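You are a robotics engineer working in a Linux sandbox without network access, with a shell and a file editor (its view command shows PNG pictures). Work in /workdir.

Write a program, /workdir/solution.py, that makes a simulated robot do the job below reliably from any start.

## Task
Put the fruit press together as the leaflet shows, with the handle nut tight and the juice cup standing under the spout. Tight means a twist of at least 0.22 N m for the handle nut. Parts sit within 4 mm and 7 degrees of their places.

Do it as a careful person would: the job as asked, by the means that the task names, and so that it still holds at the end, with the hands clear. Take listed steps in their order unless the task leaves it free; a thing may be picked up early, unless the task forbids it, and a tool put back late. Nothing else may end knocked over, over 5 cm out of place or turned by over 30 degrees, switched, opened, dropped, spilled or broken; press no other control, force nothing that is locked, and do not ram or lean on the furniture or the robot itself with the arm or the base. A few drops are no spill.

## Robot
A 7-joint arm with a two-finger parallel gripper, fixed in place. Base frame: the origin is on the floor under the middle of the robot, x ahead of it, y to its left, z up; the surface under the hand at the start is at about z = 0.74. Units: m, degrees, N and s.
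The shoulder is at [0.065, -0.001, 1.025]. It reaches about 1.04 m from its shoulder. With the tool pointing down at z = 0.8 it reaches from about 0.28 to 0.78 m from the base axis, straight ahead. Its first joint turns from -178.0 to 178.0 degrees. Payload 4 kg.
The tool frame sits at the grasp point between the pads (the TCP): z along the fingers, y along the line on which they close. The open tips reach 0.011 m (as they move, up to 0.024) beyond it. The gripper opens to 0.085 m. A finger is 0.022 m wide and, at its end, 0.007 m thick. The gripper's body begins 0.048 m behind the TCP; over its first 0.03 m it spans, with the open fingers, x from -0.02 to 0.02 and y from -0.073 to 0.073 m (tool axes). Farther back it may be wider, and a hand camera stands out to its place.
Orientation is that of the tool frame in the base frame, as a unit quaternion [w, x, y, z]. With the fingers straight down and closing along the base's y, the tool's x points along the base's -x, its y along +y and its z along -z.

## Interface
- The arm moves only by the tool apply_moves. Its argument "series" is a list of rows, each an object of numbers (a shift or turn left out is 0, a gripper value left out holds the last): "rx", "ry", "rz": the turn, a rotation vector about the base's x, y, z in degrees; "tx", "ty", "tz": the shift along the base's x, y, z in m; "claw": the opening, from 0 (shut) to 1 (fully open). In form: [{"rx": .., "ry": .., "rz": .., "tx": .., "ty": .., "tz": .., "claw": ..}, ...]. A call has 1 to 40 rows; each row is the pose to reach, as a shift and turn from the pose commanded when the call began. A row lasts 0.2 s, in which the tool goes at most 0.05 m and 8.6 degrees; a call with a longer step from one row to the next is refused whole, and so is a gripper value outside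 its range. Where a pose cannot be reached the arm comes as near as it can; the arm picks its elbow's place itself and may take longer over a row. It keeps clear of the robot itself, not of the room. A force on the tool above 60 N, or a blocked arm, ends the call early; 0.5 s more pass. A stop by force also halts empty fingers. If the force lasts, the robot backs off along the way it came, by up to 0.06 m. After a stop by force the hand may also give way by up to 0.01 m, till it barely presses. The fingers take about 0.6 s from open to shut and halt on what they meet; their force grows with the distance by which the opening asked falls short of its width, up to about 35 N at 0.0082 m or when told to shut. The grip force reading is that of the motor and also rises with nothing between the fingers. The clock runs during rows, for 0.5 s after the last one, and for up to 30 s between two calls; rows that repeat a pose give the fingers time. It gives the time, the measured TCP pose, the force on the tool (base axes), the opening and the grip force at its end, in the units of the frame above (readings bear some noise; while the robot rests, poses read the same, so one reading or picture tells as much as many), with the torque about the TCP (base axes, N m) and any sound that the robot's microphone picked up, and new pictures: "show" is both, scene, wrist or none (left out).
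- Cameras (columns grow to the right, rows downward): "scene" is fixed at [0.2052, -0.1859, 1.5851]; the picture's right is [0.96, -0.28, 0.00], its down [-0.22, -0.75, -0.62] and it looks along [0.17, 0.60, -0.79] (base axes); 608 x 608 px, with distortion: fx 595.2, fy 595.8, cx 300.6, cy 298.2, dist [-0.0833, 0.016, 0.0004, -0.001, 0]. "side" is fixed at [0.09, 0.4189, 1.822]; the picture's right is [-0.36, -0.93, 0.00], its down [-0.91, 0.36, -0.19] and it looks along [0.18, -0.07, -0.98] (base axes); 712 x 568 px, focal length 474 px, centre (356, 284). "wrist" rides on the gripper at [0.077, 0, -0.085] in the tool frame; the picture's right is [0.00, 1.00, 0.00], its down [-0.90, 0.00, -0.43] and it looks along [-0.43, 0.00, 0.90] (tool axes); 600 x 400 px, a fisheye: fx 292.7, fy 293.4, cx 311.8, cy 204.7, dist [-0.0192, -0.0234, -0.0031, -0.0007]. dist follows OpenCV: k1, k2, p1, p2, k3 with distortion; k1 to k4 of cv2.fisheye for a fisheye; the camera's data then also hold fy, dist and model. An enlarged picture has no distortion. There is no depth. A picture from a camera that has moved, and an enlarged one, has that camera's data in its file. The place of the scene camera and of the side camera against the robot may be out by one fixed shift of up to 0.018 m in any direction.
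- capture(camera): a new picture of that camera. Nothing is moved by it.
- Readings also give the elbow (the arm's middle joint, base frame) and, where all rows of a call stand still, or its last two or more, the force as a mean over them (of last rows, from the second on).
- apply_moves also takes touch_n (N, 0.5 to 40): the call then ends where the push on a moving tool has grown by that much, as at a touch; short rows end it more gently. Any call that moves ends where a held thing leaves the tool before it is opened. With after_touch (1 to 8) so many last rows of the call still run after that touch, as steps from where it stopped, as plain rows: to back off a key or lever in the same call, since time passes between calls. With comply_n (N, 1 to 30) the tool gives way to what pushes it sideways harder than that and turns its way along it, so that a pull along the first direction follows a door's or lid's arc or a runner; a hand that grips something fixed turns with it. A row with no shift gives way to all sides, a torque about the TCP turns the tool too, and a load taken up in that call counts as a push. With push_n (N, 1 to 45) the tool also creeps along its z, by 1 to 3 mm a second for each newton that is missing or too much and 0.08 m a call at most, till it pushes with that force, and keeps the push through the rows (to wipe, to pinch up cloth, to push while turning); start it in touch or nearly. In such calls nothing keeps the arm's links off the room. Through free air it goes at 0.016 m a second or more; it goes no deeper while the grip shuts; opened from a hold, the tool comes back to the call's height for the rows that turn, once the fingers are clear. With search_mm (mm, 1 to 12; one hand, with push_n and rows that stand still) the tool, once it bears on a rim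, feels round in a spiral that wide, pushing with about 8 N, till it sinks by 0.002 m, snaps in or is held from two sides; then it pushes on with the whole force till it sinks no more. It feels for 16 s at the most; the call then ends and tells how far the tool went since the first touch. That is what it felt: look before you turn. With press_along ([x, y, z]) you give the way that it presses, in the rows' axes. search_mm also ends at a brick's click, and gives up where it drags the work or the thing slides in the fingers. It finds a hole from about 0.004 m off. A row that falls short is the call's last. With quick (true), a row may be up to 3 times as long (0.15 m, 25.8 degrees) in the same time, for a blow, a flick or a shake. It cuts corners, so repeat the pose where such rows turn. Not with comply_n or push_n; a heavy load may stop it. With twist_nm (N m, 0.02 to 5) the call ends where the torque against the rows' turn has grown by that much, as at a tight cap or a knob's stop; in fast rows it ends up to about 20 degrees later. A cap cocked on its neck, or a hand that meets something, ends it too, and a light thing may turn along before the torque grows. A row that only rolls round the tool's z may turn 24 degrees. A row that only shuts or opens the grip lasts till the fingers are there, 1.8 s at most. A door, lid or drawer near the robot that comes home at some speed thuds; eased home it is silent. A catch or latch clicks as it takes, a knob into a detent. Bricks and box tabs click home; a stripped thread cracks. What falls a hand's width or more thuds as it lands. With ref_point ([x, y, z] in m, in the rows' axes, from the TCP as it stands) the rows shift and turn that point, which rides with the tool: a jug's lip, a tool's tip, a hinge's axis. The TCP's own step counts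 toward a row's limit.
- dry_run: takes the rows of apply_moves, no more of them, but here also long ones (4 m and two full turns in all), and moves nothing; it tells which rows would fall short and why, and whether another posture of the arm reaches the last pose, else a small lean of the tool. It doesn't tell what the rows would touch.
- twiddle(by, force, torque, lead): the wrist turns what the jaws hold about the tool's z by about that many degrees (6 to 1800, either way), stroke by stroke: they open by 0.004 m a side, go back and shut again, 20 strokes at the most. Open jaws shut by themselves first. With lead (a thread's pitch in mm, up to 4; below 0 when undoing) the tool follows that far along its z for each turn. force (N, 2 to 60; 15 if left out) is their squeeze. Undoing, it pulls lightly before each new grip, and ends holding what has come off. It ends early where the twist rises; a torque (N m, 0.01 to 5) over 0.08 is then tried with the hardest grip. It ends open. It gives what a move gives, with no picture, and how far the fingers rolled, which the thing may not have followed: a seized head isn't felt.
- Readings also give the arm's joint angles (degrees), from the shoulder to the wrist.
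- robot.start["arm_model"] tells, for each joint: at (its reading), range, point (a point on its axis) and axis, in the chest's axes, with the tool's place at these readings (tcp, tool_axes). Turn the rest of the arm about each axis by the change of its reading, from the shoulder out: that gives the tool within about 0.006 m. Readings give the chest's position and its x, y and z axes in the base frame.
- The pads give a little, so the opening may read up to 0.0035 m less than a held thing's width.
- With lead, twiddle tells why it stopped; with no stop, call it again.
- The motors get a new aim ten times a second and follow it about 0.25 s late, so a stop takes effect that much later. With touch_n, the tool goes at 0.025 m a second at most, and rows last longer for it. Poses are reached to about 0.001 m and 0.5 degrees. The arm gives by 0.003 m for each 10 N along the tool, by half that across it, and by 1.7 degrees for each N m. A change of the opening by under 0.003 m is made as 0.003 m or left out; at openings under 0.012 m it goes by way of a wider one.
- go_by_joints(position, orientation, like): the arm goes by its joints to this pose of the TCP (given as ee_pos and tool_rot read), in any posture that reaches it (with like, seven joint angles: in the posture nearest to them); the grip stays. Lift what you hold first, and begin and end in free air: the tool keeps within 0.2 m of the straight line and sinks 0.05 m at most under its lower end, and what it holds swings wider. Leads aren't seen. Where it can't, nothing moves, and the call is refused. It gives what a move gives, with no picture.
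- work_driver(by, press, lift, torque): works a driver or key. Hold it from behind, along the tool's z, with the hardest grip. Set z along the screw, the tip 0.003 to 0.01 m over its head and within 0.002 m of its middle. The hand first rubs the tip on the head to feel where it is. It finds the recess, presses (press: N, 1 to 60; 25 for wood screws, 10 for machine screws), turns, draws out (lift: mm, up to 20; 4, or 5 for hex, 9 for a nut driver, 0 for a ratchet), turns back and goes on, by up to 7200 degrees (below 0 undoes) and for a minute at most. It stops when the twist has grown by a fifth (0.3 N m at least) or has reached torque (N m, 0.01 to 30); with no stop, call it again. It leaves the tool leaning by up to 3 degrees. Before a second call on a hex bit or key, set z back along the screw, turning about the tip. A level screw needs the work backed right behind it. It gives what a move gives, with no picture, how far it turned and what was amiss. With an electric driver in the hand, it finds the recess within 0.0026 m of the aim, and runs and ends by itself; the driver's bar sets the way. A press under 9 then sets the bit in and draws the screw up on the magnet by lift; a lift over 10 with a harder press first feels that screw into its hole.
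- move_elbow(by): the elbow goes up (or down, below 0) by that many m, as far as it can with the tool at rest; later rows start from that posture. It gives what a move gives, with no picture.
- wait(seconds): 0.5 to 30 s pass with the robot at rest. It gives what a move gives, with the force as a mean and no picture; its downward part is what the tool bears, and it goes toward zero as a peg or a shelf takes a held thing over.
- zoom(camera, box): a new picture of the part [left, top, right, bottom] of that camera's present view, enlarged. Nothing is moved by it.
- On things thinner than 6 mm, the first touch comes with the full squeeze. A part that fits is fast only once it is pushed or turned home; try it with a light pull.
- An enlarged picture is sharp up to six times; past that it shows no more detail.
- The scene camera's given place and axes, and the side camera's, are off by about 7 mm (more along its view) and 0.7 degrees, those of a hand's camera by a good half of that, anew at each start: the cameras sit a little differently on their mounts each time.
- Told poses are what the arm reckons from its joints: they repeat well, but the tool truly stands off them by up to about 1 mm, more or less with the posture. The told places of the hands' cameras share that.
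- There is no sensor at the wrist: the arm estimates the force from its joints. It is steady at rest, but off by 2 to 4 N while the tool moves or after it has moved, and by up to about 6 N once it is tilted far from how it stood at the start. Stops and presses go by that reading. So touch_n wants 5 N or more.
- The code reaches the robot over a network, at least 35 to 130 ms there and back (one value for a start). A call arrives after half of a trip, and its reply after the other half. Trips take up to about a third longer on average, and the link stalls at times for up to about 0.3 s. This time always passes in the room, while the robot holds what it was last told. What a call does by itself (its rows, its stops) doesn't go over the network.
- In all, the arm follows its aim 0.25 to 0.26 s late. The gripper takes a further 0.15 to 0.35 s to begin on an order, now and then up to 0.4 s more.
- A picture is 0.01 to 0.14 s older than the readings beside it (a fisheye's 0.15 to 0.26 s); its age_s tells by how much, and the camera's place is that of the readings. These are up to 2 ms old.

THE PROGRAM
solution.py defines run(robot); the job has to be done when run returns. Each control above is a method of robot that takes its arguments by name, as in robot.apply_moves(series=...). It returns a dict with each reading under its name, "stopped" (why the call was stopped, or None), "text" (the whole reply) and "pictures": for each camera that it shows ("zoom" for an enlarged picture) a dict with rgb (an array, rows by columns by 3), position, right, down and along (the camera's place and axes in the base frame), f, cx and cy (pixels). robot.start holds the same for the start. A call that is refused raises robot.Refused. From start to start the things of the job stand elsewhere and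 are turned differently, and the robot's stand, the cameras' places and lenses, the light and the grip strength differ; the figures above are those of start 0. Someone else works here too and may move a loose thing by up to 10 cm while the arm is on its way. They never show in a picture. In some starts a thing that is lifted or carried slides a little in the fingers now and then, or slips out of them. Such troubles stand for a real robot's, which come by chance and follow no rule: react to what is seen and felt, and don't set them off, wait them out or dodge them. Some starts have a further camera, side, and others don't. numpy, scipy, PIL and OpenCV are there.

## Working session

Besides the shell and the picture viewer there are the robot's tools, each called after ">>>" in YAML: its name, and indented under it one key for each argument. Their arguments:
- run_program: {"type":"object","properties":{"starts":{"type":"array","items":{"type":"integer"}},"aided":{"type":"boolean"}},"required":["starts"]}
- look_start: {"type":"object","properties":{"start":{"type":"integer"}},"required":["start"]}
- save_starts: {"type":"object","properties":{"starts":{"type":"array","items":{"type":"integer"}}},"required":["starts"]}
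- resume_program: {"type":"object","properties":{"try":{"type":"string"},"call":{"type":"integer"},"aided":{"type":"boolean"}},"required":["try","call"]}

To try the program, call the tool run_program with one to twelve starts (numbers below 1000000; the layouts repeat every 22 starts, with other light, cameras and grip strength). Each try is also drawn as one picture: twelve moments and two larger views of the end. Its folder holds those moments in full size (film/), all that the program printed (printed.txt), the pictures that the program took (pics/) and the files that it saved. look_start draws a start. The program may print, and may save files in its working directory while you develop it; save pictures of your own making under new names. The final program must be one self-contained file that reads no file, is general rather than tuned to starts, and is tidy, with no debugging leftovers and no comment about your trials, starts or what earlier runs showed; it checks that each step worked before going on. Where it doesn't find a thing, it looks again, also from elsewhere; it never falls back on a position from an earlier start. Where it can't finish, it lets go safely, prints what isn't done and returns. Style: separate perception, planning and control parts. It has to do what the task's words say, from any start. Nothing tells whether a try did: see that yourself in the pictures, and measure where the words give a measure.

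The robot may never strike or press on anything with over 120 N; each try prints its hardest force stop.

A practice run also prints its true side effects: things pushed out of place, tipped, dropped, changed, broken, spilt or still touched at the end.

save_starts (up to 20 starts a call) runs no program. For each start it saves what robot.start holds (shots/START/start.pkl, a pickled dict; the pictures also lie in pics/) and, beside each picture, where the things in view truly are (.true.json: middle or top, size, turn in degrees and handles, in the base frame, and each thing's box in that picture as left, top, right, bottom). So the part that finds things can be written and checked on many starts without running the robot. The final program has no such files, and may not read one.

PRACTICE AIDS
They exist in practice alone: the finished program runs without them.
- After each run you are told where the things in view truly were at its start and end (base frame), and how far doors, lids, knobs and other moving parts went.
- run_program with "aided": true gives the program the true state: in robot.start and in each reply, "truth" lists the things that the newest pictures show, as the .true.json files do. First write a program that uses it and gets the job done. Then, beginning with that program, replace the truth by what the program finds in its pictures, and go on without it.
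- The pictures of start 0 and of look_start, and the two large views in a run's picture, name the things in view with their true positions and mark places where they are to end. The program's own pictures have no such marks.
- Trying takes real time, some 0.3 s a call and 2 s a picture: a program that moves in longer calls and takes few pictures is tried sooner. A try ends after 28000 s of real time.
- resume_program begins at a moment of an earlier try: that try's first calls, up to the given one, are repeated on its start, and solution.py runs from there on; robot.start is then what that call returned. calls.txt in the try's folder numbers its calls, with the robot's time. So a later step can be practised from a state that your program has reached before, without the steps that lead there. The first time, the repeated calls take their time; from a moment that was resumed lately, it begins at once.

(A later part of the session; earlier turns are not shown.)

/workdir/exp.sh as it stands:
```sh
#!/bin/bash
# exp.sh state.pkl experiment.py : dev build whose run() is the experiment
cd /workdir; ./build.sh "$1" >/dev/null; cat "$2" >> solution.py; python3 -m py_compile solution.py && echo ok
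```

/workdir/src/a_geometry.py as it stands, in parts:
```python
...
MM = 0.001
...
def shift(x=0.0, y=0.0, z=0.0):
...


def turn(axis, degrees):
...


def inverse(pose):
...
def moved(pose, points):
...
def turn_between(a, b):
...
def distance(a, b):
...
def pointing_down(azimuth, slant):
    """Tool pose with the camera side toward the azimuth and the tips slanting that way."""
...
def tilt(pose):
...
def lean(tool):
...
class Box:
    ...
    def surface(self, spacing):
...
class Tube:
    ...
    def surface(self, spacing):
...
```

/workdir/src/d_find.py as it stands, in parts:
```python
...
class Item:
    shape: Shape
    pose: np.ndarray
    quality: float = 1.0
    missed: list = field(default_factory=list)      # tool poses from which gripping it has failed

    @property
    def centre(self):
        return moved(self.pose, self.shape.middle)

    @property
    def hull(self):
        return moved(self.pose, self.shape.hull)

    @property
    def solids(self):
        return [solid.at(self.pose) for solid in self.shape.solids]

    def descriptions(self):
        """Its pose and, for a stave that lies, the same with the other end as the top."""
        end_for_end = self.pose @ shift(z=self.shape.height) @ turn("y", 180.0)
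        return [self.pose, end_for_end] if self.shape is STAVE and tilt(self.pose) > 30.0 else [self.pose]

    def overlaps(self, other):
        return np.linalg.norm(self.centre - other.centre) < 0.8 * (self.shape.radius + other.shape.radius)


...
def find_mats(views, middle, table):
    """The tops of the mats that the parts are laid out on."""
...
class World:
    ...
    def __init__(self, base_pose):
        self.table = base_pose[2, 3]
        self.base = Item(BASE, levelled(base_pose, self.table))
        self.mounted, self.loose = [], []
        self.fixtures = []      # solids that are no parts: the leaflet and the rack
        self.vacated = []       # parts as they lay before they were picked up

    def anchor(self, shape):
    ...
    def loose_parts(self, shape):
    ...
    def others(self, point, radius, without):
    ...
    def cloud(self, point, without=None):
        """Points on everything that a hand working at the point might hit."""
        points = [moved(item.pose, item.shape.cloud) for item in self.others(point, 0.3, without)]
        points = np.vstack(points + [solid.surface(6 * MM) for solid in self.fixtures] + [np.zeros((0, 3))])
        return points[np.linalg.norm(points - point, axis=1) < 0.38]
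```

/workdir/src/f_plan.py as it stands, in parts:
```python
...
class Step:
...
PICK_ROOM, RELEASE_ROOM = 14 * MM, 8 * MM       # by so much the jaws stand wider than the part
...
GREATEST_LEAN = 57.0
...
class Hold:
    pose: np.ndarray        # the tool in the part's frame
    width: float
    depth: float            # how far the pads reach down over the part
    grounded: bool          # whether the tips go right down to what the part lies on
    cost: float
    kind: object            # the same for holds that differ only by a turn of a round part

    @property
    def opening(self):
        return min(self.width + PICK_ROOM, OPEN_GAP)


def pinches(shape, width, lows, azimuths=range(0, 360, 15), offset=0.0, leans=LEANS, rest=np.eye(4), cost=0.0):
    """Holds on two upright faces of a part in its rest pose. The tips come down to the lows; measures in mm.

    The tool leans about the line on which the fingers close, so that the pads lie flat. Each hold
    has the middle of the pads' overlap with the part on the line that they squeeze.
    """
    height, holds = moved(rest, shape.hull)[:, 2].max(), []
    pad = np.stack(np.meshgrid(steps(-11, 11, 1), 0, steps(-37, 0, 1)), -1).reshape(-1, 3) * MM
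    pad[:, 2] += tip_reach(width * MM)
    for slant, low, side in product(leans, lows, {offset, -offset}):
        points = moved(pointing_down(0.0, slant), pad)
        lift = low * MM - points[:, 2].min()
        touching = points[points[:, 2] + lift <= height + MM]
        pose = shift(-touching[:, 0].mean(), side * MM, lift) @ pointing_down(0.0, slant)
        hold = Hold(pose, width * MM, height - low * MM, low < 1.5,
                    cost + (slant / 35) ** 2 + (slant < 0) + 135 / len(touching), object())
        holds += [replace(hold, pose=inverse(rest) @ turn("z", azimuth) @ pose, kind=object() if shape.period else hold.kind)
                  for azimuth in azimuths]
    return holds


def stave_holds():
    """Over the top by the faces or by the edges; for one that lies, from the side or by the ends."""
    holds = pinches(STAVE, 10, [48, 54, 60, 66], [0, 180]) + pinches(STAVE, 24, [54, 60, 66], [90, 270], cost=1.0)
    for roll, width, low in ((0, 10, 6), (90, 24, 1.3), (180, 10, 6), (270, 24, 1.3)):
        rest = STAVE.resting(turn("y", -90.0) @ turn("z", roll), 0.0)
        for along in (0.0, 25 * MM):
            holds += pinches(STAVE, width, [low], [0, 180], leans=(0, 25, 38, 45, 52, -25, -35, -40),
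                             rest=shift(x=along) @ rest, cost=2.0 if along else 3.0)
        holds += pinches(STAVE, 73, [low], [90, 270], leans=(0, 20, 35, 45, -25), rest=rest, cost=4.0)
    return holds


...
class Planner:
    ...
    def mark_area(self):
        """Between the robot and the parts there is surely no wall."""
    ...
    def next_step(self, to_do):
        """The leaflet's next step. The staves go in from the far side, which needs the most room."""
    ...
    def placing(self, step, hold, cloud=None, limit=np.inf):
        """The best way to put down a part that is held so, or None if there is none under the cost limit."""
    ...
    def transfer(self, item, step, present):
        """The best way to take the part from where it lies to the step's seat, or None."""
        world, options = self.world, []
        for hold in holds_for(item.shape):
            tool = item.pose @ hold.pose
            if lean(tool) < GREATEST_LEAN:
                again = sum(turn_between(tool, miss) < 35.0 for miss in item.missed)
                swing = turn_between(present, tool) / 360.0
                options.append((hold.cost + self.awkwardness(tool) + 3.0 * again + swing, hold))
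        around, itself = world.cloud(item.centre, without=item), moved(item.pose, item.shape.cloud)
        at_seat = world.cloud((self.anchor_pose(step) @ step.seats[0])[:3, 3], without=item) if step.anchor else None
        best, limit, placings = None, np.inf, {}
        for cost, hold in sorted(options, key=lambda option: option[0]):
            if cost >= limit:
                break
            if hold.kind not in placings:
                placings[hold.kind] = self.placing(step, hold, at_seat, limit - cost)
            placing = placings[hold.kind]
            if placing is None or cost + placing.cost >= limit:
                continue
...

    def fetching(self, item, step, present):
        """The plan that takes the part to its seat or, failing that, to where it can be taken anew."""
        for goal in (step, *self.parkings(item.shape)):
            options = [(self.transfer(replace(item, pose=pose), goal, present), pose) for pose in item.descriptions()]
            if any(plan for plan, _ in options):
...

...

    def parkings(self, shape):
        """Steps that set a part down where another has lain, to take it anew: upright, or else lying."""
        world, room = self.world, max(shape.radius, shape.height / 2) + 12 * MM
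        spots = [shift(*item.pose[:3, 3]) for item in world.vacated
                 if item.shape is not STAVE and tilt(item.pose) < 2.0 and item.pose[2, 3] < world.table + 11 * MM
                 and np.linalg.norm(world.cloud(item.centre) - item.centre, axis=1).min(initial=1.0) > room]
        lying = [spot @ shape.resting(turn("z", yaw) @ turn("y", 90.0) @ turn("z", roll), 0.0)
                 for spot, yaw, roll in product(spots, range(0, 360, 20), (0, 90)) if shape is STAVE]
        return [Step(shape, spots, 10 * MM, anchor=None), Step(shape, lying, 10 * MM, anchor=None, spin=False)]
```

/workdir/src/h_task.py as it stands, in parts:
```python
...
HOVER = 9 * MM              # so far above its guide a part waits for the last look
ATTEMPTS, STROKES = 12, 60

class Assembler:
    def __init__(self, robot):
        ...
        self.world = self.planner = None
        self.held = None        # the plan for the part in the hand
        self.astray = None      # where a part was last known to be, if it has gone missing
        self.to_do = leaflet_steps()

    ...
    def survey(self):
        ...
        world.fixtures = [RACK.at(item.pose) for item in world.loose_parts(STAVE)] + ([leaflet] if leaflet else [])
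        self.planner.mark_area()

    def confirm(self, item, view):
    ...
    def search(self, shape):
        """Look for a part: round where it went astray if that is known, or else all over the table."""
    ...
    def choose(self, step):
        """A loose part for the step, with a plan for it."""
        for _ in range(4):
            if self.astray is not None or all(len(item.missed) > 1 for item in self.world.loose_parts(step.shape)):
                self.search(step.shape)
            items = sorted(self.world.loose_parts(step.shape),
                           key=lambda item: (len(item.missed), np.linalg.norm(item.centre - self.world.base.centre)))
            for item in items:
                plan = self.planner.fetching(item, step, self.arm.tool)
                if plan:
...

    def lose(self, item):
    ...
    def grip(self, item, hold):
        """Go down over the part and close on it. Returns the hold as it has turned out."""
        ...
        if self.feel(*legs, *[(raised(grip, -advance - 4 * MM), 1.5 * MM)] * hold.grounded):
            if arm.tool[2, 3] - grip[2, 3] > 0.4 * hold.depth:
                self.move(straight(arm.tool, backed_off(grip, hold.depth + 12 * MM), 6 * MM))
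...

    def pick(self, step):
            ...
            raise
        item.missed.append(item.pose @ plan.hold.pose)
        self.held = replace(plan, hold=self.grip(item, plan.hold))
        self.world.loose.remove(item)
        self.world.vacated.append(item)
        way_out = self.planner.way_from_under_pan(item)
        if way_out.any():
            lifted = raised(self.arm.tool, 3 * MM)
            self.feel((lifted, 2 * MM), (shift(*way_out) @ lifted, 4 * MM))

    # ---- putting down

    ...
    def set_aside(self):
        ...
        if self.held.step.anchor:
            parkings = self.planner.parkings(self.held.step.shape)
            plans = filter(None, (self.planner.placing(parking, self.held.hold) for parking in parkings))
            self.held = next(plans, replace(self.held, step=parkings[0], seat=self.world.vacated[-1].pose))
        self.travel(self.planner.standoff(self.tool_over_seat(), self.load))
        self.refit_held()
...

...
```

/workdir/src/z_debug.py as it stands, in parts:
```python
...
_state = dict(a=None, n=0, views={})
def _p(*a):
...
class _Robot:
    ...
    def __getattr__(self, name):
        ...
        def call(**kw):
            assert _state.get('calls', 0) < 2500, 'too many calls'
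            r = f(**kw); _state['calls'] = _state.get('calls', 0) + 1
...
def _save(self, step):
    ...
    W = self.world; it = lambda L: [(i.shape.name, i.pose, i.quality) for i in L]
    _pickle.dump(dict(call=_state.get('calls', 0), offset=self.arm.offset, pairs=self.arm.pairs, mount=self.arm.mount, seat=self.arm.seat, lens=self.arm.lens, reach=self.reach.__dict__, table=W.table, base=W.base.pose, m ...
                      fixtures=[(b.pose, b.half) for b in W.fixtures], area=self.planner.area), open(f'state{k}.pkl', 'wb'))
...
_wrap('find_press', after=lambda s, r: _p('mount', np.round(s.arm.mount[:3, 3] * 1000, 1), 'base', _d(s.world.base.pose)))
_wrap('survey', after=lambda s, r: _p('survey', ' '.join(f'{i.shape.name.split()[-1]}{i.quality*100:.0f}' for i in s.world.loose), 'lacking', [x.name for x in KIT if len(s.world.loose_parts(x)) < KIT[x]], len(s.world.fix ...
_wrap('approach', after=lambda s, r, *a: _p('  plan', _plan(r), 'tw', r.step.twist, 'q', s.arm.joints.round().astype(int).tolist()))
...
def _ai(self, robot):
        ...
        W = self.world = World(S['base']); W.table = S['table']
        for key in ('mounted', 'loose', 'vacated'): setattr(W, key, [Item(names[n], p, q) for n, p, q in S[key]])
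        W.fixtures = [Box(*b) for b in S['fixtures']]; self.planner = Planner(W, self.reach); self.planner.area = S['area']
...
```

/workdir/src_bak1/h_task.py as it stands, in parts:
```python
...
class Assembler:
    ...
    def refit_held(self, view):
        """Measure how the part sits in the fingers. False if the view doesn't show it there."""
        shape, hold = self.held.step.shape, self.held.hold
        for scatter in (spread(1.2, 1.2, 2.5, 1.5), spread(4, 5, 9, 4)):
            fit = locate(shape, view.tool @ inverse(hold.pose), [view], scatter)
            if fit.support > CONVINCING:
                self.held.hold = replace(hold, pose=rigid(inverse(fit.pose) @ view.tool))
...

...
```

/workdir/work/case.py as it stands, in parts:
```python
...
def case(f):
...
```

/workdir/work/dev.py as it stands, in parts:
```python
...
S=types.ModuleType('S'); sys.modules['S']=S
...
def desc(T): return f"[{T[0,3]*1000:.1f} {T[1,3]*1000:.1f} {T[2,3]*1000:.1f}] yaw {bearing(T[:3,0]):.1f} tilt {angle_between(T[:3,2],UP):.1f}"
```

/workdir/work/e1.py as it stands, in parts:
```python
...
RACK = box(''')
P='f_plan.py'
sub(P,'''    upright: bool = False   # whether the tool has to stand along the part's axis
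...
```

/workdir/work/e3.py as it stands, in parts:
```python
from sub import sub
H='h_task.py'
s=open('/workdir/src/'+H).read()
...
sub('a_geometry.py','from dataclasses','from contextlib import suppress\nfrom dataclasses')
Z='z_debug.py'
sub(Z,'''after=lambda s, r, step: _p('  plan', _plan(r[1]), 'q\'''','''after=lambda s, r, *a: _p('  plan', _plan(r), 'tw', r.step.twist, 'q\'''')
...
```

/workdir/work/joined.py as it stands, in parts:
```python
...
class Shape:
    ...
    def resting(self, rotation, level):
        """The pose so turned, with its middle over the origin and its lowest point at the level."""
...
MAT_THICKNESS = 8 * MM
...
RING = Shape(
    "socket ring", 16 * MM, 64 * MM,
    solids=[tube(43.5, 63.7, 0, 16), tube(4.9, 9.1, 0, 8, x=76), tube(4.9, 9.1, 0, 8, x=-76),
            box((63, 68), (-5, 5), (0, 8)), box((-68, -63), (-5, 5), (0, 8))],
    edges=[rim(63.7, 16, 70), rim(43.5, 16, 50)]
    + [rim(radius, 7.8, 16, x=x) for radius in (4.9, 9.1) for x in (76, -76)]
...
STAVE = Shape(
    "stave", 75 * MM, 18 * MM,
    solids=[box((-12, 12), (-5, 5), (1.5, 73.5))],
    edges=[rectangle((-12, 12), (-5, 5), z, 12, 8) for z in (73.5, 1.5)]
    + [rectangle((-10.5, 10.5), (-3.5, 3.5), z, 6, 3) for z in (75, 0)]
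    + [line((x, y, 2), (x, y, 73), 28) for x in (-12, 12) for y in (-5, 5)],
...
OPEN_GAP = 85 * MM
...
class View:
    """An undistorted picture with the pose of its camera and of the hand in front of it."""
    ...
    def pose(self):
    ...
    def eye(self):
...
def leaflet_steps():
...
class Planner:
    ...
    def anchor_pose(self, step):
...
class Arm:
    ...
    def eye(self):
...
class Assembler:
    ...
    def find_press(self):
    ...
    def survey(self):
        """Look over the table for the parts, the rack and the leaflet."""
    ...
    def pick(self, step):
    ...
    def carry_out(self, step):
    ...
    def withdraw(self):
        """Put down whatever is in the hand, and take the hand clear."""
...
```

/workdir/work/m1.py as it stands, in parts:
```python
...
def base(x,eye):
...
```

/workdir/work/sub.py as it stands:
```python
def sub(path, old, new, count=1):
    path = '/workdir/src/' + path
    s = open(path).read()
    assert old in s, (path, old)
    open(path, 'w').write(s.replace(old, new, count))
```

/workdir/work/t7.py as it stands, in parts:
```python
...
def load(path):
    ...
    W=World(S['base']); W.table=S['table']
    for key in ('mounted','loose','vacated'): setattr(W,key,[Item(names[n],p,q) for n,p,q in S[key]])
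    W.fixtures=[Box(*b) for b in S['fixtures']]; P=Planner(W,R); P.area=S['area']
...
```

View /workdir/work/m.png

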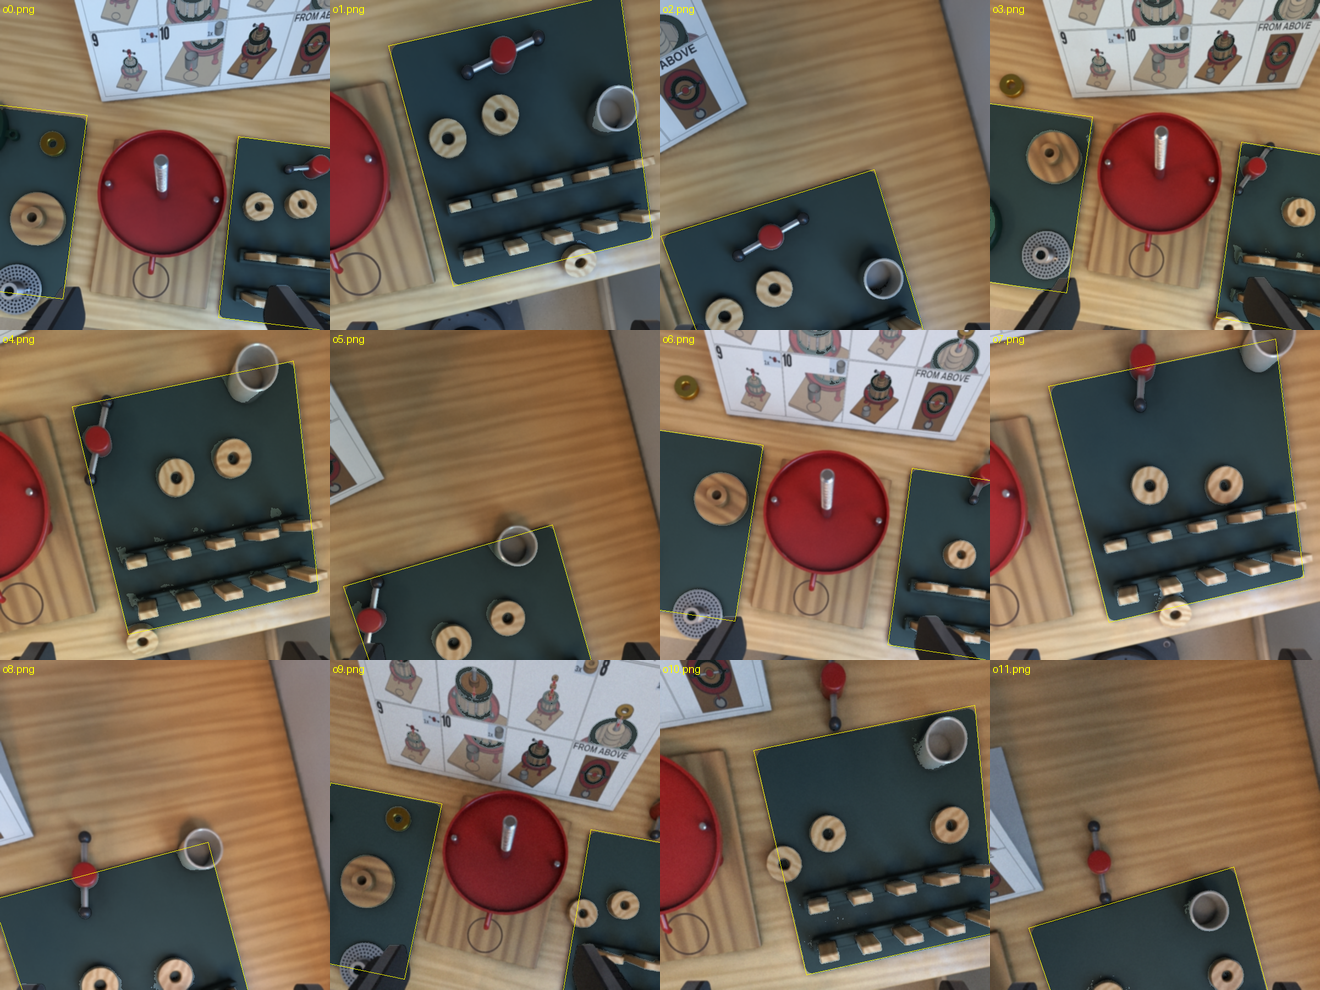

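```bash
cd /workdir; cp -r src src_bak4; python3 - <<'E'
import sys; sys.path.insert(0,'work')
from sub import sub
# --- perception
sub('d_find.py','''    quality: float = 1.0
    missed: list = field(default_factory=list)      # tool poses from which gripping it has failed
''','''    quality: float = 1.0
''')
sub('d_find.py','''        self.vacated = []       # parts as they lay before they were picked up
''','''        self.mats = []
        self.misses = []        # tool poses from which gripping has failed
''')
sub('d_find.py','''        points = np.vstack(points + [solid.surface(6 * MM) for solid in self.fixtures] + [np.zeros((0, 3))])
        return points[np.linalg.norm(points - point, axis=1) < 0.38]
''','''        points += [solid.surface(6 * MM) for solid in self.fixtures + self.mats]
        points = np.vstack(points + [np.zeros((0, 3))])
        return points[np.linalg.norm(points - point, axis=1) < 0.38]

    def neighbours(self, item):
        """The loose parts that leave no room for a finger beside this one."""
        near = [other for other in self.others(item.centre, 0.08, item) if other in self.loose]
        return [other for other in near if cdist(other.hull, moved(item.pose, item.shape.cloud)).min() < 25 * MM]

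    def free_spots(self):
        """Places on the mats, each with the room that there is round it."""
        for mat in self.mats:
            points = self.cloud(mat.pose[:3, 3])
            points = points[points[:, 2] > self.table + MAT_THICKNESS + MM, :2]
            for spot in Box(np.eye(4), (mat.half - 50 * MM).clip(min=0.0)).surface(25 * MM):
                spot = np.r_[moved(mat.pose, spot)[:2], self.table + MAT_THICKNESS]
                yield spot, np.linalg.norm(points - spot[:2], axis=1).min(initial=0.1)
''')
# --- planning
sub('f_plan.py','''    kind: object            # the same for holds that differ only by a turn of a round part

    @property
    def opening(self):
        return min(self.width + PICK_ROOM, OPEN_GAP)
''','''    kind: object            # the same for holds that are put down alike
    room: float = PICK_ROOM

    @property
    def opening(self):
        return min(self.width + self.room, OPEN_GAP)
''')
sub('f_plan.py','''        holds += [replace(hold, pose=inverse(rest) @ turn("z", azimuth) @ pose, kind=object() if shape.period else hold.kind)
                  for azimuth in azimuths]
    return holds
''','''        for azimuth in azimuths:
            kind = object() if shape.period else hold.kind
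            holds.append(replace(hold, pose=inverse(rest) @ turn("z", azimuth) @ pose, kind=kind))
    return holds + [replace(hold, room=PICK_ROOM / 2, cost=hold.cost + 2.0) for hold in holds]
''')
sub('f_plan.py','''        for along in (0.0, 25 * MM):
            holds += pinches(STAVE, width, [low], [0, 180], leans=(0, 25, 38, 45, 52, -25, -35, -40),
                             rest=shift(x=along) @ rest, cost=2.0 if along else 3.0)
        holds += pinches(STAVE, 73, [low], [90, 270], leans=(0, 20, 35, 45, -25), rest=rest, cost=4.0)
''','''        for along, cost in ((25, 2.0), (0, 3.0), (35, 4.0)):
            holds += pinches(STAVE, width, [low], [0, 180], leans=(0, 25, 38, 45, 52, -25, -35, -40),
                             rest=shift(x=along * MM) @ rest, cost=cost)
        for aside in (0, 6, -6, 11, -11)[:3 if width < 20 else 5]:
            holds += pinches(STAVE, 73, [low], [90, 270], leans=(0, 20, 35, 45, -25),
                             rest=shift(y=aside * MM) @ rest, cost=4.0 + abs(aside) / 20)
''')
sub('f_plan.py','''            if lean(tool) < GREATEST_LEAN:
                again = sum(turn_between(tool, miss) < 35.0 for miss in item.missed)
                swing''','''            again = sum((tool[:3, 1] @ miss[:3, 1]) ** 8 / (1 + (distance(tool, miss) / (15 * MM)) ** 4)
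                        for miss in world.misses)
            if lean(tool) < GREATEST_LEAN and again < 1.4:
                swing''')
sub('f_plan.py','''    def fetching(self, item, step, present):
        """The plan that takes the part to its seat or, failing that, to where it can be taken anew."""
        for goal in (step, *self.parkings(item.shape)):
''','''    def fetching(self, item, step, present):
        """The plan that takes the part to the step's seat or, failing that, to where it can be taken anew."""
        for goal in chain([step] * (step.shape is item.shape), self.parkings(item.shape)):
''')
s=open('src/f_plan.py').read()
i=s.index('    def parkings(self, shape):')
s=s[:i]+'''    def parkings(self, shape):
        """Steps that set a part down on a free spot, to take it anew: upright, or else lying."""
        needed, spots = max(shape.radius, shape.height / 2) + 10 * MM, []
        for spot, room in sorted(self.world.free_spots(), key=lambda pair: -pair[1]):
            if room > needed and len(spots) < 4 and all(distance(shift(*spot), other) > 0.09 for other in spots):
                spots.append(shift(*spot))
        if spots:
            yield Step(shape, spots, 10 * MM, anchor=None)
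        if spots and shape is STAVE:
            yield Step(shape, [spot @ shape.resting(turn("z", yaw) @ turn("y", 90.0) @ turn("z", roll), 0.0)
                               for spot, yaw, roll in product(spots, range(0, 360, 20), (0, 90))],
                       10 * MM, anchor=None, spin=False)
'''
open('src/f_plan.py','w').write(s)
# --- control
sub('h_task.py','''        self.planner.mark_area()
''','''        world.mats = find_mats(views, world.base.centre, world.table)
        self.planner.mark_area()
''')
sub('h_task.py','''        """A loose part for the step, with a plan for it."""
        for _ in range(4):
            if self.astray is not None or all(len(item.missed) > 1 for item in self.world.loose_parts(step.shape)):
                self.search(step.shape)
            items = sorted(self.world.loose_parts(step.shape),
                           key=lambda item: (len(item.missed), np.linalg.norm(item.centre - self.world.base.centre)))
            for item in items:
''','''        """A loose part for the step or else one that is in its way, with a plan for it."""
        world = self.world
        for _ in range(4):
            if self.astray is not None or not world.loose_parts(step.shape):
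                self.search(step.shape)
            items = sorted(world.loose_parts(step.shape),
                           key=lambda item: (tilt(item.pose) > 30.0, np.linalg.norm(item.centre - world.base.centre)))
            for item in chain(items, *map(world.neighbours, items)):
''')
sub('h_task.py','''            if arm.tool[2, 3] - grip[2, 3] > 0.4 * hold.depth:''','''            if arm.tool[2, 3] + advance - grip[2, 3] > 0.45 * hold.depth:''')
sub('h_task.py','''        item.missed.append(item.pose @ plan.hold.pose)
        self.held = replace(plan, hold=self.grip(item, plan.hold))
        self.world.loose.remove(item)
        self.world.vacated.append(item)
''','''        try:
            self.held = replace(plan, hold=self.grip(item, plan.hold))
        except Setback:
            self.world.misses.append(item.pose @ plan.hold.pose)
            self.lose(item)
            raise
        self.world.loose.remove(item)
        self.taken_from = item.pose
''')
sub('h_task.py','''            parkings = self.planner.parkings(self.held.step.shape)
            plans = filter(None, (self.planner.placing(parking, self.held.hold) for parking in parkings))
            self.held = next(plans, replace(self.held, step=parkings[0], seat=self.world.vacated[-1].pose))
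''','''            shape, hold = self.held.step.shape, self.held.hold
            plans = filter(None, (self.planner.placing(parking, hold) for parking in self.planner.parkings(shape)))
            self.held = next(plans, replace(self.held, step=Step(shape, [], 0.0, anchor=None), seat=self.taken_from))
''')
sub('h_task.py','''        self.held = None        # the plan for the part in the hand
''','''        self.held = None        # the plan for the part in the hand
        self.taken_from = None  # how that part lay before
''')
sub('h_task.py','ATTEMPTS, STROKES = 12, 60','ATTEMPTS, STROKES = 20, 60')
sub('z_debug.py','''vacated=it(W.vacated),''','''mats=[(b.pose, b.half) for b in W.mats],''')
sub('z_debug.py','''for key in ('mounted', 'loose', 'vacated'): setattr''','''W.mats = [Box(*b) for b in S.get('mats', [])]
        for key in ('mounted', 'loose'): setattr''')
sub('z_debug.py','''len(s.world.fixtures)))''','''len(s.world.fixtures), [(m.half[:2] * 2000).round().tolist() for m in s.world.mats]))''')
E
head -24 src/a_geometry.py; sed -i "s/for key in ('mounted','loose','vacated')/W.mats=[Box(*b) for b in S.get('mats',[])]\n    for key in ('mounted','loose')/" work/t7.py
```

```text
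"""Assemble the fruit press with one arm and a parallel gripper.

The file has five parts: geometry, models of the parts and of the hand, perception,
planning, and control. Lengths are in metres and angles in degrees; poses are 4 x 4
matrices in the robot's base frame unless their name says otherwise.
"""
from contextlib import suppress
from dataclasses import dataclass, field, replace
from functools import cached_property, lru_cache
from itertools import product

import cv2
import numpy as np
from scipy.spatial import ConvexHull
from scipy.spatial.transform import Rotation

MM = 0.001
UP = np.array([0.0, 0.0, 1.0])


# ======================================================================================
# Geometry
# ======================================================================================
```

```bash
cd /workdir; python3 - <<'E'
import sys; sys.path.insert(0,'work')
from sub import sub
sub('a_geometry.py','from itertools import product','from itertools import chain, product')
sub('a_geometry.py','from scipy.spatial.transform import','from scipy.spatial.distance import cdist\nfrom scipy.spatial.transform import')
E
cat > work/t18.py <<'E'
from t7 import *
import json
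def with_mats(d,k):
    W,R,P=load(d+f'state{k}.pkl'); S0=pickle.load(open(d+'state0.pkl','rb'))
    if not W.mats:
        fs=sorted(glob.glob(d+'pics/*_zoom.png'))[:14]
        V=[View(dict(json.load(open(f[:-3]+'json')),rgb=cv2.imread(f)[:,:,::-1].copy()),S0['mount']) for f in fs[2:]]
        W.mats=find_mats(V,W.base.centre,W.table)
    return W,R,P
if __name__=='__main__':
  from case import case
  d='../runs/024_start52/'
  for k,f in ((11,'v066_rerefit_stave'),(11,'v094_reconfirm_stave')):
    W,R,P=with_mats(d,k); print([(m.half*2000).round().tolist() for m in W.mats])
    W.loose=[i for i in W.loose if i.shape is not STAVE]
    it=Item(STAVE,case(d+f'cases/{f}.pkl')[1]['fit']); W.loose.append(it)
    step=[s for s in leaflet_steps() if s.shape is STAVE and all(distance(P.anchor_pose(s)@s.seats[0],m.pose)>0.01 for m in W.mounted)][0]
    t=time.time(); print([ (desc(s)) for s in next(P.parkings(STAVE)).seats], round(time.time()-t,1))
    for i in [it]+W.neighbours(it):
        t=time.time(); p=P.fetching(i,step,shift(.3,.3,1.1)@pointing_down(45,0))
        print(i.shape.name,p and (p.step.anchor and 'seat',len(p.step.seats),round(p.cost,1),p.hold.width,p.hold.room,(p.hold.pose[:3,3]*1000).round(),round(lean(i.pose@p.hold.pose))),round(time.time()-t,1))
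E
cd work; python3 t18.py
```

```text
[[317.0, 298.0, 0.0], [318.0, 298.0, 0.0]]
['[199.0 733.4 748.0] yaw 0.0 tilt 0.0', '[150.9 474.9 748.0] yaw 0.0 tilt 0.0'] 0.3
stave (None, 72, np.float64(6.1), 0.073, 0.014, array([-0., 12., 38.]), 0) 4.2
spacer block (None, 4, np.float64(1.8), 0.047, 0.014, array([ 2.,  3., 26.]), 4) 1.5
[[317.0, 298.0, 0.0], [318.0, 298.0, 0.0]]
['[199.0 733.4 748.0] yaw 0.0 tilt 0.0', '[150.9 474.9 748.0] yaw 0.0 tilt 0.0'] 0.3
stave (None, 72, np.float64(6.8), 0.073, 0.014, array([-6., 12., 38.]), 1) 6.5
spacer block (None, 4, np.float64(1.8), 0.047, 0.014, array([ 2.,  3., 26.]), 4) 0.8
```

```bash
cd /workdir; python3 - <<'E'
import sys; sys.path.insert(0,'work')
from sub import sub
sub('f_plan.py','''        for aside in (0, 6, -6, 11, -11)[:3 if width < 20 else 5]:
            holds += pinches(STAVE, 73, [low], [90, 270], leans=(0, 20, 35, 45, -25),
                             rest=shift(y=aside * MM) @ rest, cost=4.0 + abs(aside) / 20)
''','''        for aside, skew in ((0, 0), (0, 8), (0, -8), (width / 4, 0), (-width / 4, 0), (width / 2, 0), (-width / 2, 0)):
            holds += pinches(STAVE, 73, [low], [90 + skew, 270 + skew], leans=(0, 20, 35, 45, -25),
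                             rest=shift(y=aside * MM) @ rest, cost=4.0 + abs(aside + skew) / 25)
''')
E
cat > work/x_drop.py <<'E'

_drop = dict(left=None, armed=False)
class _Dropper(_Robot):
    def apply_moves(self, series, **kw):
        call = _Robot.__getattr__(self, 'apply_moves'); A = _state['a']
        if _drop['left'] is None or not A.held or kw or any('claw' in r for r in series): return call(series=series, **kw)
        k = int(_drop['left'] / 0.2)
        if k >= len(series):
            _drop['left'] = max(_drop['left'] - 0.2 * len(series) - 0.6, 0.0); return call(series=series)
        _drop['left'] = None
        rows = [dict(r) for r in (series + series[-1:] * 4)[:min(k + 4, 40)]]; rows[max(min(k, 37) - 1, 0)]['claw'] = min((A.arm.gap + 0.009) / OPEN_GAP, 1.0)
        call(series=rows); call(series=[{'claw': 0.0}]); r = dict(call(series=[{'claw': 0.0}] * 3)); r['stopped'] = 'dropped'
        _p('DROP', A.held.step.shape.name, 'at', np.round(r['ee_pos'], 3).tolist(), 'gap', r['finger_gap']); return r
def run(robot):
    import random, time
    rnd = random.Random(int(time.time())); A = Assembler(_Dropper(robot)); pick = A.pick
    def picking(step):
        _drop['picks'] += 1; pick(step)
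        if _drop['armed']: _drop.update(armed=False, left=rnd.uniform(0.5, 6.0))
    A.pick = picking
    try:
        A.find_press(); A.survey()
        while A.to_do:
            step = A.planner.next_step(A.to_do); _drop.update(armed=True, left=None, picks=0); t = A.arm.reading['time_s']; ok = 'OK'
            try: A.carry_out(step)
            except Unfinished as e:
                ok = f'FAIL {e}'; _drop.update(armed=False, left=None); A.withdraw(); A.astray = None
            _p('RESULT', step.shape.name, ok, 'picks', _drop['picks'], 'time', round(A.arm.reading['time_s'] - t)); A.to_do.remove(step)
            if ok != 'OK' and step.shape is RING: break
    except Exception: _p(_tb.format_exc())
E
cd work; python3 t18.py | grep -v "^\["; cd ..; sed -i "s/< 2500, 'too many calls'/< 3500, 'too many calls'/" src/z_debug.py; ./exp.sh "" work/x_drop.py
```

```text
stave (None, 72, np.float64(5.3), 0.073, 0.014, array([-0., 12., 38.]), 0) 4.2
spacer block (None, 4, np.float64(1.8), 0.047, 0.014, array([ 2.,  3., 26.]), 4) 0.9
stave (None, 72, np.float64(5.5), 0.073, 0.014, array([-0., 12., 38.]), 1) 4.9
spacer block (None, 4, np.float64(1.8), 0.047, 0.014, array([ 2.,  3., 26.]), 4) 0.9
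ok
```

>>> run_program:
  starts: [62,63]

```text
start 62: the program ran to its end; ended at 2640 s after 1070 calls; force stops 0; side effects: pressed on wallx- with the arm or base; picture: runs/025_start62/film.png
truly, at the start (base frame, m): press base middle [0.239, 0.45, 0.839], turned -43.0 degrees; socket ring middle [0.078, 0.789, 0.756], turned -122.0 degrees; top hoop middle [-0.064, 0.651, 0.756], turned 135.0 degrees; stave middle [0.289, 0.27, 0.785], turned -47.0 degrees; stave middle [0.326, 0.23, 0.785], turned -47.0 degrees; stave middle [0.364, 0.189, 0.785], turned -47.0 degrees; stave middle [0.401, 0.149, 0.785], turned -47.0 degrees; stave middle [0.438, 0.109, 0.785], turned -47.0 degrees; stave middle [0.336, 0.314, 0.785], turned -47.0 degrees; stave middle [0.374, 0.274, 0.785], turned -47.0 degrees; stave middle [0.411, 0.233, 0.785], turned -47.0 degrees; stave middle [0.449, 0.193, 0.785], turned -47.0 degrees; stave middle [0.486, 0.153, 0.785], turned -47.0 degrees; drain disc middle [0.035, 0.523, 0.76], turned 135.0 degrees; pressing plate middle [0.127, 0.601, 0.762], turned 135.0 degrees; spacer block middle [0.389, 0.351, 0.756], turned -138.0 degrees
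truly, at the end (base frame, m): press base middle [0.239, 0.45, 0.839], turned -43.0 degrees; socket ring middle [0.261, 0.474, 0.82], turned 137.0 degrees; top hoop middle [0.271, 0.484, 0.878], turned 107.0 degrees; stave middle [0.282, 0.519, 0.853], turned -25.0 degrees; stave middle [0.304, 0.498, 0.853], turned 119.0 degrees; stave middle [0.223, 0.506, 0.853], turned 47.0 degrees; stave middle [0.4, 0.148, 0.785], turned -47.0 degrees; stave middle [0.297, 0.438, 0.853], turned 47.0 degrees; stave middle [0.201, 0.516, 0.835], turned -43.0 degrees; stave middle [0.253, 0.522, 0.853], turned 11.0 degrees; stave middle [0.31, 0.468, 0.853], turned 83.0 degrees; stave middle [0.508, 0.157, 0.76], turned 129.0 degrees; stave middle [0.21, 0.481, 0.853], turned 83.0 degrees; drain disc middle [0.261, 0.475, 0.824], turned 70.0 degrees; pressing plate middle [0.261, 0.474, 0.85], turned 107.0 degrees; spacer block middle [0.262, 0.475, 0.872], turned -81.0 degrees
ng outside); the commanded pose is now the measured one.
Trying again: the arm stopped in row 3: the arm was blocked (forearm on something outside); the commanded pose is now the measured one.
Trying again: the arm stopped in row 3: the arm was blocked (forearm on something outside); the commanded pose is now the measured one.
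Trying again: the arm stopped in row 3: the arm was blocked (forearm on something outside); the commanded pose is now the measured one.
Trying again: the arm stopped in row 3: the arm was blocked (forearm on something outside); the commanded pose is now the measured one.
Trying again: the arm stopped in row 3: the arm was blocked (forearm on something outside); the commanded pose is now the measured one.
Trying again: the arm stopped in row 3: the arm was blocked (forearm on something outside); the commanded pose is now the measured one.
Trying again: the arm stopped in row 3: the arm was blocked (forearm on something outside); the commanded pose is now the measured one.
Trying again: the arm stopped in row 2: the arm was blocked (forearm on something outside); the commanded pose is now the measured one.
Trying again: the arm stopped in row 3: the arm was blocked (forearm on something outside); the commanded pose is now the measured one.
Trying again: the arm stopped in row 3: the arm was blocked (forearm on something outside); the commanded pose is now the measured one.
Trying again: the arm stopped in row 3: the arm was blocked (forearm on something outside); the commanded pose is now the measured one.
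Trying again: the arm stopped in row 3: the arm was blocked (forearm on something outside); the commanded pose is now the measured one.
Trying again: the arm stopped in row 3: the arm was blocked (forearm on something outside); the commanded pose is now the measured one.
Trying again: the arm stopped in row 2: the arm was blocked (forearm on something outside); the commanded pose is now the measured one.
Trying again: the top hoop slipped out of the hand.
Trying again: the pressing plate slipped out of the hand.
Trying again: the spacer block slipped out of the hand.
Trying again: the spacer block slipped out of the hand.
Trying again: the spacer block slipped out of the hand.
Trying again: the washer slipped out of the hand.
Trying again: the washer can't be taken as planned.
Trying again: the washer can't be taken as planned.
Trying again: the handle nut slipped out of the hand.
Trying again: the juice cup slipped out of the hand.

start 63: the program ran to its end; ended at 3520 s after 1217 calls; force stops 0; side effects: press hoop was dropped, not set down; press washer was dropped, not set down; press drain was dropped, not set down; press cup was dropped, not set down; pressed on wallx- with the arm or base; picture: runs/025_start63/film.png
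truly, at the start (base frame, m): press base middle [0.22, 0.494, 0.839], turned -42.0 degrees; socket ring middle [0.029, 0.8, 0.756], turned -49.0 degrees; top hoop middle [-0.112, 0.703, 0.756], turned 131.0 degrees; stave middle [0.258, 0.286, 0.785], turned -45.0 degrees; stave middle [0.297, 0.247, 0.785], turned -45.0 degrees; stave middle [0.336, 0.209, 0.785], turned -45.0 degrees; stave middle [0.375, 0.17, 0.785], turned -45.0 degrees; stave middle [0.414, 0.131, 0.785], turned -45.0 degrees; stave middle [0.304, 0.332, 0.785], turned -45.0 degrees; stave middle [0.343, 0.293, 0.785], turned -45.0 degrees; stave middle [0.382, 0.255, 0.785], turned -45.0 degrees; stave middle [0.421, 0.216, 0.785], turned -45.0 degrees; stave middle [0.46, 0.177, 0.785], turned -45.0 degrees; drain disc middle [-0.063, 0.561, 0.76], turned -146.0 degrees; pressing plate middle [0.075, 0.641, 0.762], turned 131.0 degrees; spacer block middle [0.368, 0.42, 0.756], turned -60.0 degrees
truly, at the end (base frame, m): press base middle [0.22, 0.494, 0.839], turned -42.0 degrees; socket ring middle [0.244, 0.52, 0.82], turned -42.0 degrees; top hoop middle [0.237, 0.513, 0.899], turned 64.0 degrees; stave middle [0.265, 0.567, 0.852], turned -24.0 degrees; stave middle [0.264, 0.51, 0.759], turned 105.0 degrees; stave middle [0.206, 0.554, 0.853], turned -133.0 degrees; stave middle [0.296, 0.515, 0.852], turned 84.0 degrees; stave middle [0.192, 0.526, 0.853], turned 84.0 degrees; stave middle [0.282, 0.485, 0.852], turned -132.0 degrees; stave middle [0.233, 0.571, 0.853], turned 12.0 degrees; stave middle [0.289, 0.546, 0.852], turned 120.0 degrees; stave middle [0.423, 0.215, 0.785], turned -44.0 degrees; stave middle [0.494, 0.214, 0.753], turned -73.0 degrees; drain disc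 middle [0.243, 0.52, 0.824], turned 162.0 degrees; pressing plate middle [0.243, 0.52, 0.85], turned 87.0 degrees; spacer block middle [0.243, 0.52, 0.872], turned -36.0 degrees
 (forearm on something outside); the commanded pose is now the measured one.
Trying again: the arm stopped in row 4: the arm was blocked (forearm on something outside); the commanded pose is now the measured one.
Trying again: the arm stopped in row 4: the arm was blocked (forearm on something outside); the commanded pose is now the measured one.
Trying again: the arm stopped in row 2: the arm was blocked (forearm on something outside); the commanded pose is now the measured one.
Trying again: the arm stopped in row 3: the arm was blocked (forearm on something outside); the commanded pose is now the measured one.
Trying again: the arm stopped in row 3: the arm was blocked (forearm on something outside); the commanded pose is now the measured one.
Trying again: the arm stopped in row 4: the arm was blocked (forearm on something outside); the commanded pose is now the measured one.
Trying again: the arm stopped in row 5: the arm was blocked (forearm on something outside); the commanded pose is now the measured one.
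Trying again: the arm stopped in row 4: the arm was blocked (forearm on something outside); the commanded pose is now the measured one.
Trying again: the arm stopped in row 4: the arm was blocked (forearm on something outside); the commanded pose is now the measured one.
Trying again: the arm stopped in row 3: the arm was blocked (forearm on something outside); the commanded pose is now the measured one.
Trying again: the arm stopped in row 3: the arm was blocked; the commanded pose is now the measured one.
Trying again: the top hoop slipped out of the hand.
Trying again: the pressing plate slipped out of the hand.
The pressing plate was held up 49 mm above its seat.
The pressing plate was held up 50 mm above its seat.
The pressing plate was held up 50 mm above its seat.
Trying again: the pressing plate doesn't go in.
The pressing plate was held up 49 mm above its seat.
The pressing plate was held up 49 mm above its seat.
The pressing plate was held up 49 mm above its seat.
Trying again: the pressing plate doesn't go in.
The pressing plate was held up 48 mm above its seat.
Trying again: the spacer block isn't where it was seen.
Trying again: the spacer block slipped out of the hand.
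Trying again: the spacer block isn't where it was seen.
Trying again: the spacer block slipped out of the hand.
Trying again: the washer slipped out of the hand.
Trying again: the handle nut slipped out of the hand.
Trying again: the juice cup slipped out of the hand.
```

```bash
cd /workdir; for s in 62 63; do echo == $s; grep -E "RESULT|DROP|  X |survey|Trace|Error" runs/025_start$s/log.txt | sed 's/; the commanded pose is now the measured one//; s/stopped in row [0-9]*: //' | cut -c1-150 | awk '{k=$0; sub(/^\[[^]]*\] */,"",k); if(k==p){n++} else {if(n)print "      x" n+1; n=0; print} p=k}' | grep -v "slipped out"; done
```

```text
== 62
[82|c23] survey cup85 disc85 hoop85 plate83 ring81 washer78 block77 block77 block75 nut72 stave71 stave67 stave66 stave65 stave65 stave63 stave62 stav
[100|c32] DROP socket ring at [0.034, 0.758, 0.832] gap 0.0
[156|c55] RESULT socket ring OK picks 2 time 74
[212|c78] DROP drain disc at [0.036, 0.52, 0.812] gap 0.0
[271|c101] RESULT drain disc OK picks 3 time 114
[288|c114] DROP stave at [0.282, 0.52, 1.01] gap 0.0
[348|c136] RESULT stave OK picks 2 time 78
[360|c145] DROP stave at [0.373, 0.275, 1.055] gap 0.0
[481|c193] RESULT stave OK picks 2 time 132
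[492|c202] DROP stave at [0.326, 0.228, 1.055] gap 0.0
[559|c225] RESULT stave OK picks 2 time 78
[571|c234] DROP stave at [0.41, 0.234, 1.056] gap 0.0
[728|c294]   X place the stave doesn't go in
[839|c346]   X place the stave doesn't go in
      x5
[1178|c520] RESULT stave OK picks 9 time 619
[1195|c530] DROP stave at [0.432, 0.235, 1.057] gap 0.0
[1256|c552] RESULT stave OK picks 2 time 78
[1270|c561] DROP stave at [0.401, 0.148, 0.948] gap 0.0
[1414|c594] RESULT stave OK picks 2 time 157
[1431|c604] DROP stave at [0.412, 0.248, 1.055] gap 0.0
[1481|c619]   X approach the stave isn't where it was seen
[1593|c651] RESULT stave OK picks 3 time 179
[1612|c656]   X move the arm the arm was blocked (forearm on something outside)
[1623|c661]   X approach the stave isn't where it was seen
[1665|c668]   X move the arm the arm was blocked (forearm on something outside)
      x2
[1674|c670]   X move the arm the arm was blocked
[1678|c671]   X move the arm the arm was blocked (forearm on something outside)
[1682|c672]   X move the arm the arm was blocked
      x2
[1691|c674]   X move the arm the arm was blocked (forearm on something outside)
      x6
[1715|c680]   X move the arm the arm was blocked
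[1720|c681]   X move the arm the arm was blocked (forearm on something outside)
      x5
[1737|c685]   X carry_out the stave couldn't be put in its place
[1738|c686]   X move the arm the arm was blocked (forearm on something outside)
[1738|c686] RESULT stave FAIL the stave couldn't be put in its place picks 20 time 145
[1742|c687]   X move the arm the arm was blocked (forearm on something outside)
      x2
[1751|c689]   X move the arm the arm was blocked
[1755|c690]   X move the arm the arm was blocked (forearm on something outside)
      x10
[1798|c700]   X move the arm the arm was blocked
[1802|c701]   X move the arm the arm was blocked (forearm on something outside)
[1807|c702]   X move the arm the arm was blocked
      x2
[1816|c704]   X move the arm the arm was blocked (forearm on something outside)
      x3
[1824|c706]   X carry_out the stave couldn't be put in its place
[1826|c707] RESULT stave FAIL the stave couldn't be put in its place picks 20 time 89
[1832|c708]   X move the arm the arm was blocked (forearm on something outside)
      x20
[1916|c727]   X carry_out the stave couldn't be put in its place
[1917|c728]   X move the arm the arm was blocked (forearm on something outside)
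[1917|c728] RESULT stave FAIL the stave couldn't be put in its place picks 20 time 90
[1936|c738] DROP top hoop at [0.205, 0.46, 0.999] gap 0.0
[1993|c763] RESULT top hoop OK picks 2 time 76
[2009|c772] DROP pressing plate at [0.128, 0.6, 0.918] gap 0.0
[2062|c795] RESULT pressing plate OK picks 2 time 69
[2074|c804] DROP spacer block at [0.388, 0.349, 0.887] gap 0.0
[2123|c827] RESULT spacer block OK picks 2 time 61
[2141|c838] DROP spacer block at [0.427, 0.371, 0.993] gap 0.0
[2186|c860] RESULT spacer block OK picks 2 time 63
[2200|c869] DROP spacer block at [0.513, 0.2, 0.938] gap 0.0
[2248|c892] RESULT spacer block OK picks 2 time 62
[2281|c911] DROP washer at [0.261, 0.474, 0.971] gap 0.0
[2338|c934]   X approach the washer can't be taken as planned
      x2
[2505|c1003] RESULT washer OK picks 4 time 257
[2523|c1013] DROP handle nut at [0.412, 0.433, 1.006] gap 0.0
[2573|c1036] RESULT handle nut OK picks 2 time 68
[2587|c1045] DROP juice cup at [0.622, 0.258, 0.982] gap 0.0
[2640|c1070] RESULT juice cup OK picks 2 time 66
== 63
[82|c23] survey cup93 disc90 ring89 plate88 hoop86 nut83 block83 washer81 stave80 block80 stave77 stave76 stave74 stave72 stave72 stave68 stave64 stav
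[100|c32] DROP socket ring at [0.075, 0.777, 0.833] gap 0.0
[155|c55] RESULT socket ring OK picks 2 time 72
[183|c69] DROP drain disc at [0.068, 0.516, 1.006] gap 0.0
[240|c91] RESULT drain disc OK picks 2 time 85
[255|c101] DROP stave at [0.283, 0.432, 1.046] gap 0.0
[402|c137] RESULT stave OK picks 2 time 162
[414|c146] DROP stave at [0.342, 0.294, 1.031] gap 0.0
[478|c170] RESULT stave OK picks 2 time 76
[493|c180] DROP stave at [0.319, 0.384, 1.058] gap 0.0
[561|c203] RESULT stave OK picks 2 time 83
[576|c213] DROP stave at [0.328, 0.314, 1.058] gap 0.0
[663|c241] RESULT stave OK picks 2 time 101
[675|c250] DROP stave at [0.42, 0.218, 1.058] gap 0.0
[821|c284] RESULT stave OK picks 2 time 159
[838|c294] DROP stave at [0.436, 0.242, 1.06] gap 0.0
[959|c333] RESULT stave OK picks 2 time 138
[979|c343] DROP stave at [0.309, 0.492, 0.991] gap 0.0
[1082|c373] RESULT stave OK picks 2 time 123
[1375|c411]   X move the arm the arm was blocked
[1378|c412]   X move the arm the arm was blocked (forearm on something outside)
[1380|c413]   X move the arm the arm was blocked
[1382|c414]   X move the arm the arm was blocked (forearm on something outside)
      x2
[1388|c416]   X move the arm the arm was blocked
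      x2
[1393|c418]   X move the arm the arm was blocked (forearm on something outside)
      x2
[1399|c420]   X move the arm the arm was blocked
[1404|c421]   X move the arm the arm was blocked (forearm on something outside)
      x10
[1433|c430]   X carry_out the stave couldn't be put in its place
[1435|c431] RESULT stave FAIL the stave couldn't be put in its place picks 20 time 353
[1438|c432]   X move the arm the arm was blocked
      x2
[1445|c434]   X move the arm the arm was blocked (forearm on something outside)
      x18
[1505|c451]   X carry_out the stave couldn't be put in its place
[1507|c452] RESULT stave FAIL the stave couldn't be put in its place picks 20 time 72
[1511|c453]   X move the arm the arm was blocked (forearm on something outside)
[1514|c454]   X move the arm the arm was blocked
[1518|c455]   X move the arm the arm was blocked (forearm on something outside)
      x5
[1535|c460]   X move the arm the arm was blocked
[1538|c461]   X move the arm the arm was blocked (forearm on something outside)
      x11
[1575|c472]   X move the arm the arm was blocked
[1575|c472]   X carry_out the stave couldn't be put in its place
[1576|c473]   X move the arm the arm was blocked
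[1576|c473] RESULT stave FAIL the stave couldn't be put in its place picks 20 time 69
[1596|c483] DROP top hoop at [0.217, 0.46, 1.001] gap 0.0
[1738|c547] RESULT top hoop OK picks 2 time 161
[1754|c556] DROP pressing plate at [0.073, 0.64, 0.933] gap 0.0
[1829|c591]   X place the pressing plate doesn't go in
      x2
[1977|c664] RESULT pressing plate OK picks 4 time 240
[1982|c666]   X approach the spacer block isn't where it was seen
[2004|c679] DROP spacer block at [0.391, 0.394, 0.888] gap 0.0
[2056|c702] RESULT spacer block OK picks 3 time 78
[2060|c704]   X approach the spacer block isn't where it was seen
[2085|c718] DROP spacer block at [0.227, 0.486, 0.995] gap 0.0
[2134|c740] RESULT spacer block OK picks 3 time 78
[2536|c866]   X pick there is no spacer block that the hand can get at
[2541|c867] RESULT spacer block FAIL there is no spacer block that the hand can get at picks 1 time 408
[2563|c880] DROP washer at [0.242, 0.517, 0.97] gap 0.0
[2990|c1027]   X pick there is no washer that the hand can get at
[2995|c1028] RESULT washer FAIL there is no washer that the hand can get at picks 2 time 454
[3009|c1037] DROP handle nut at [0.579, 0.433, 0.828] gap 0.0
[3062|c1061] RESULT handle nut OK picks 2 time 67
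[3079|c1071] DROP juice cup at [0.43, 0.32, 1.012] gap 0.0
[3514|c1213]   X pick there is no juice cup that the hand can get at
[3520|c1214] RESULT juice cup FAIL there is no juice cup that the hand can get at picks 2 time 459
```

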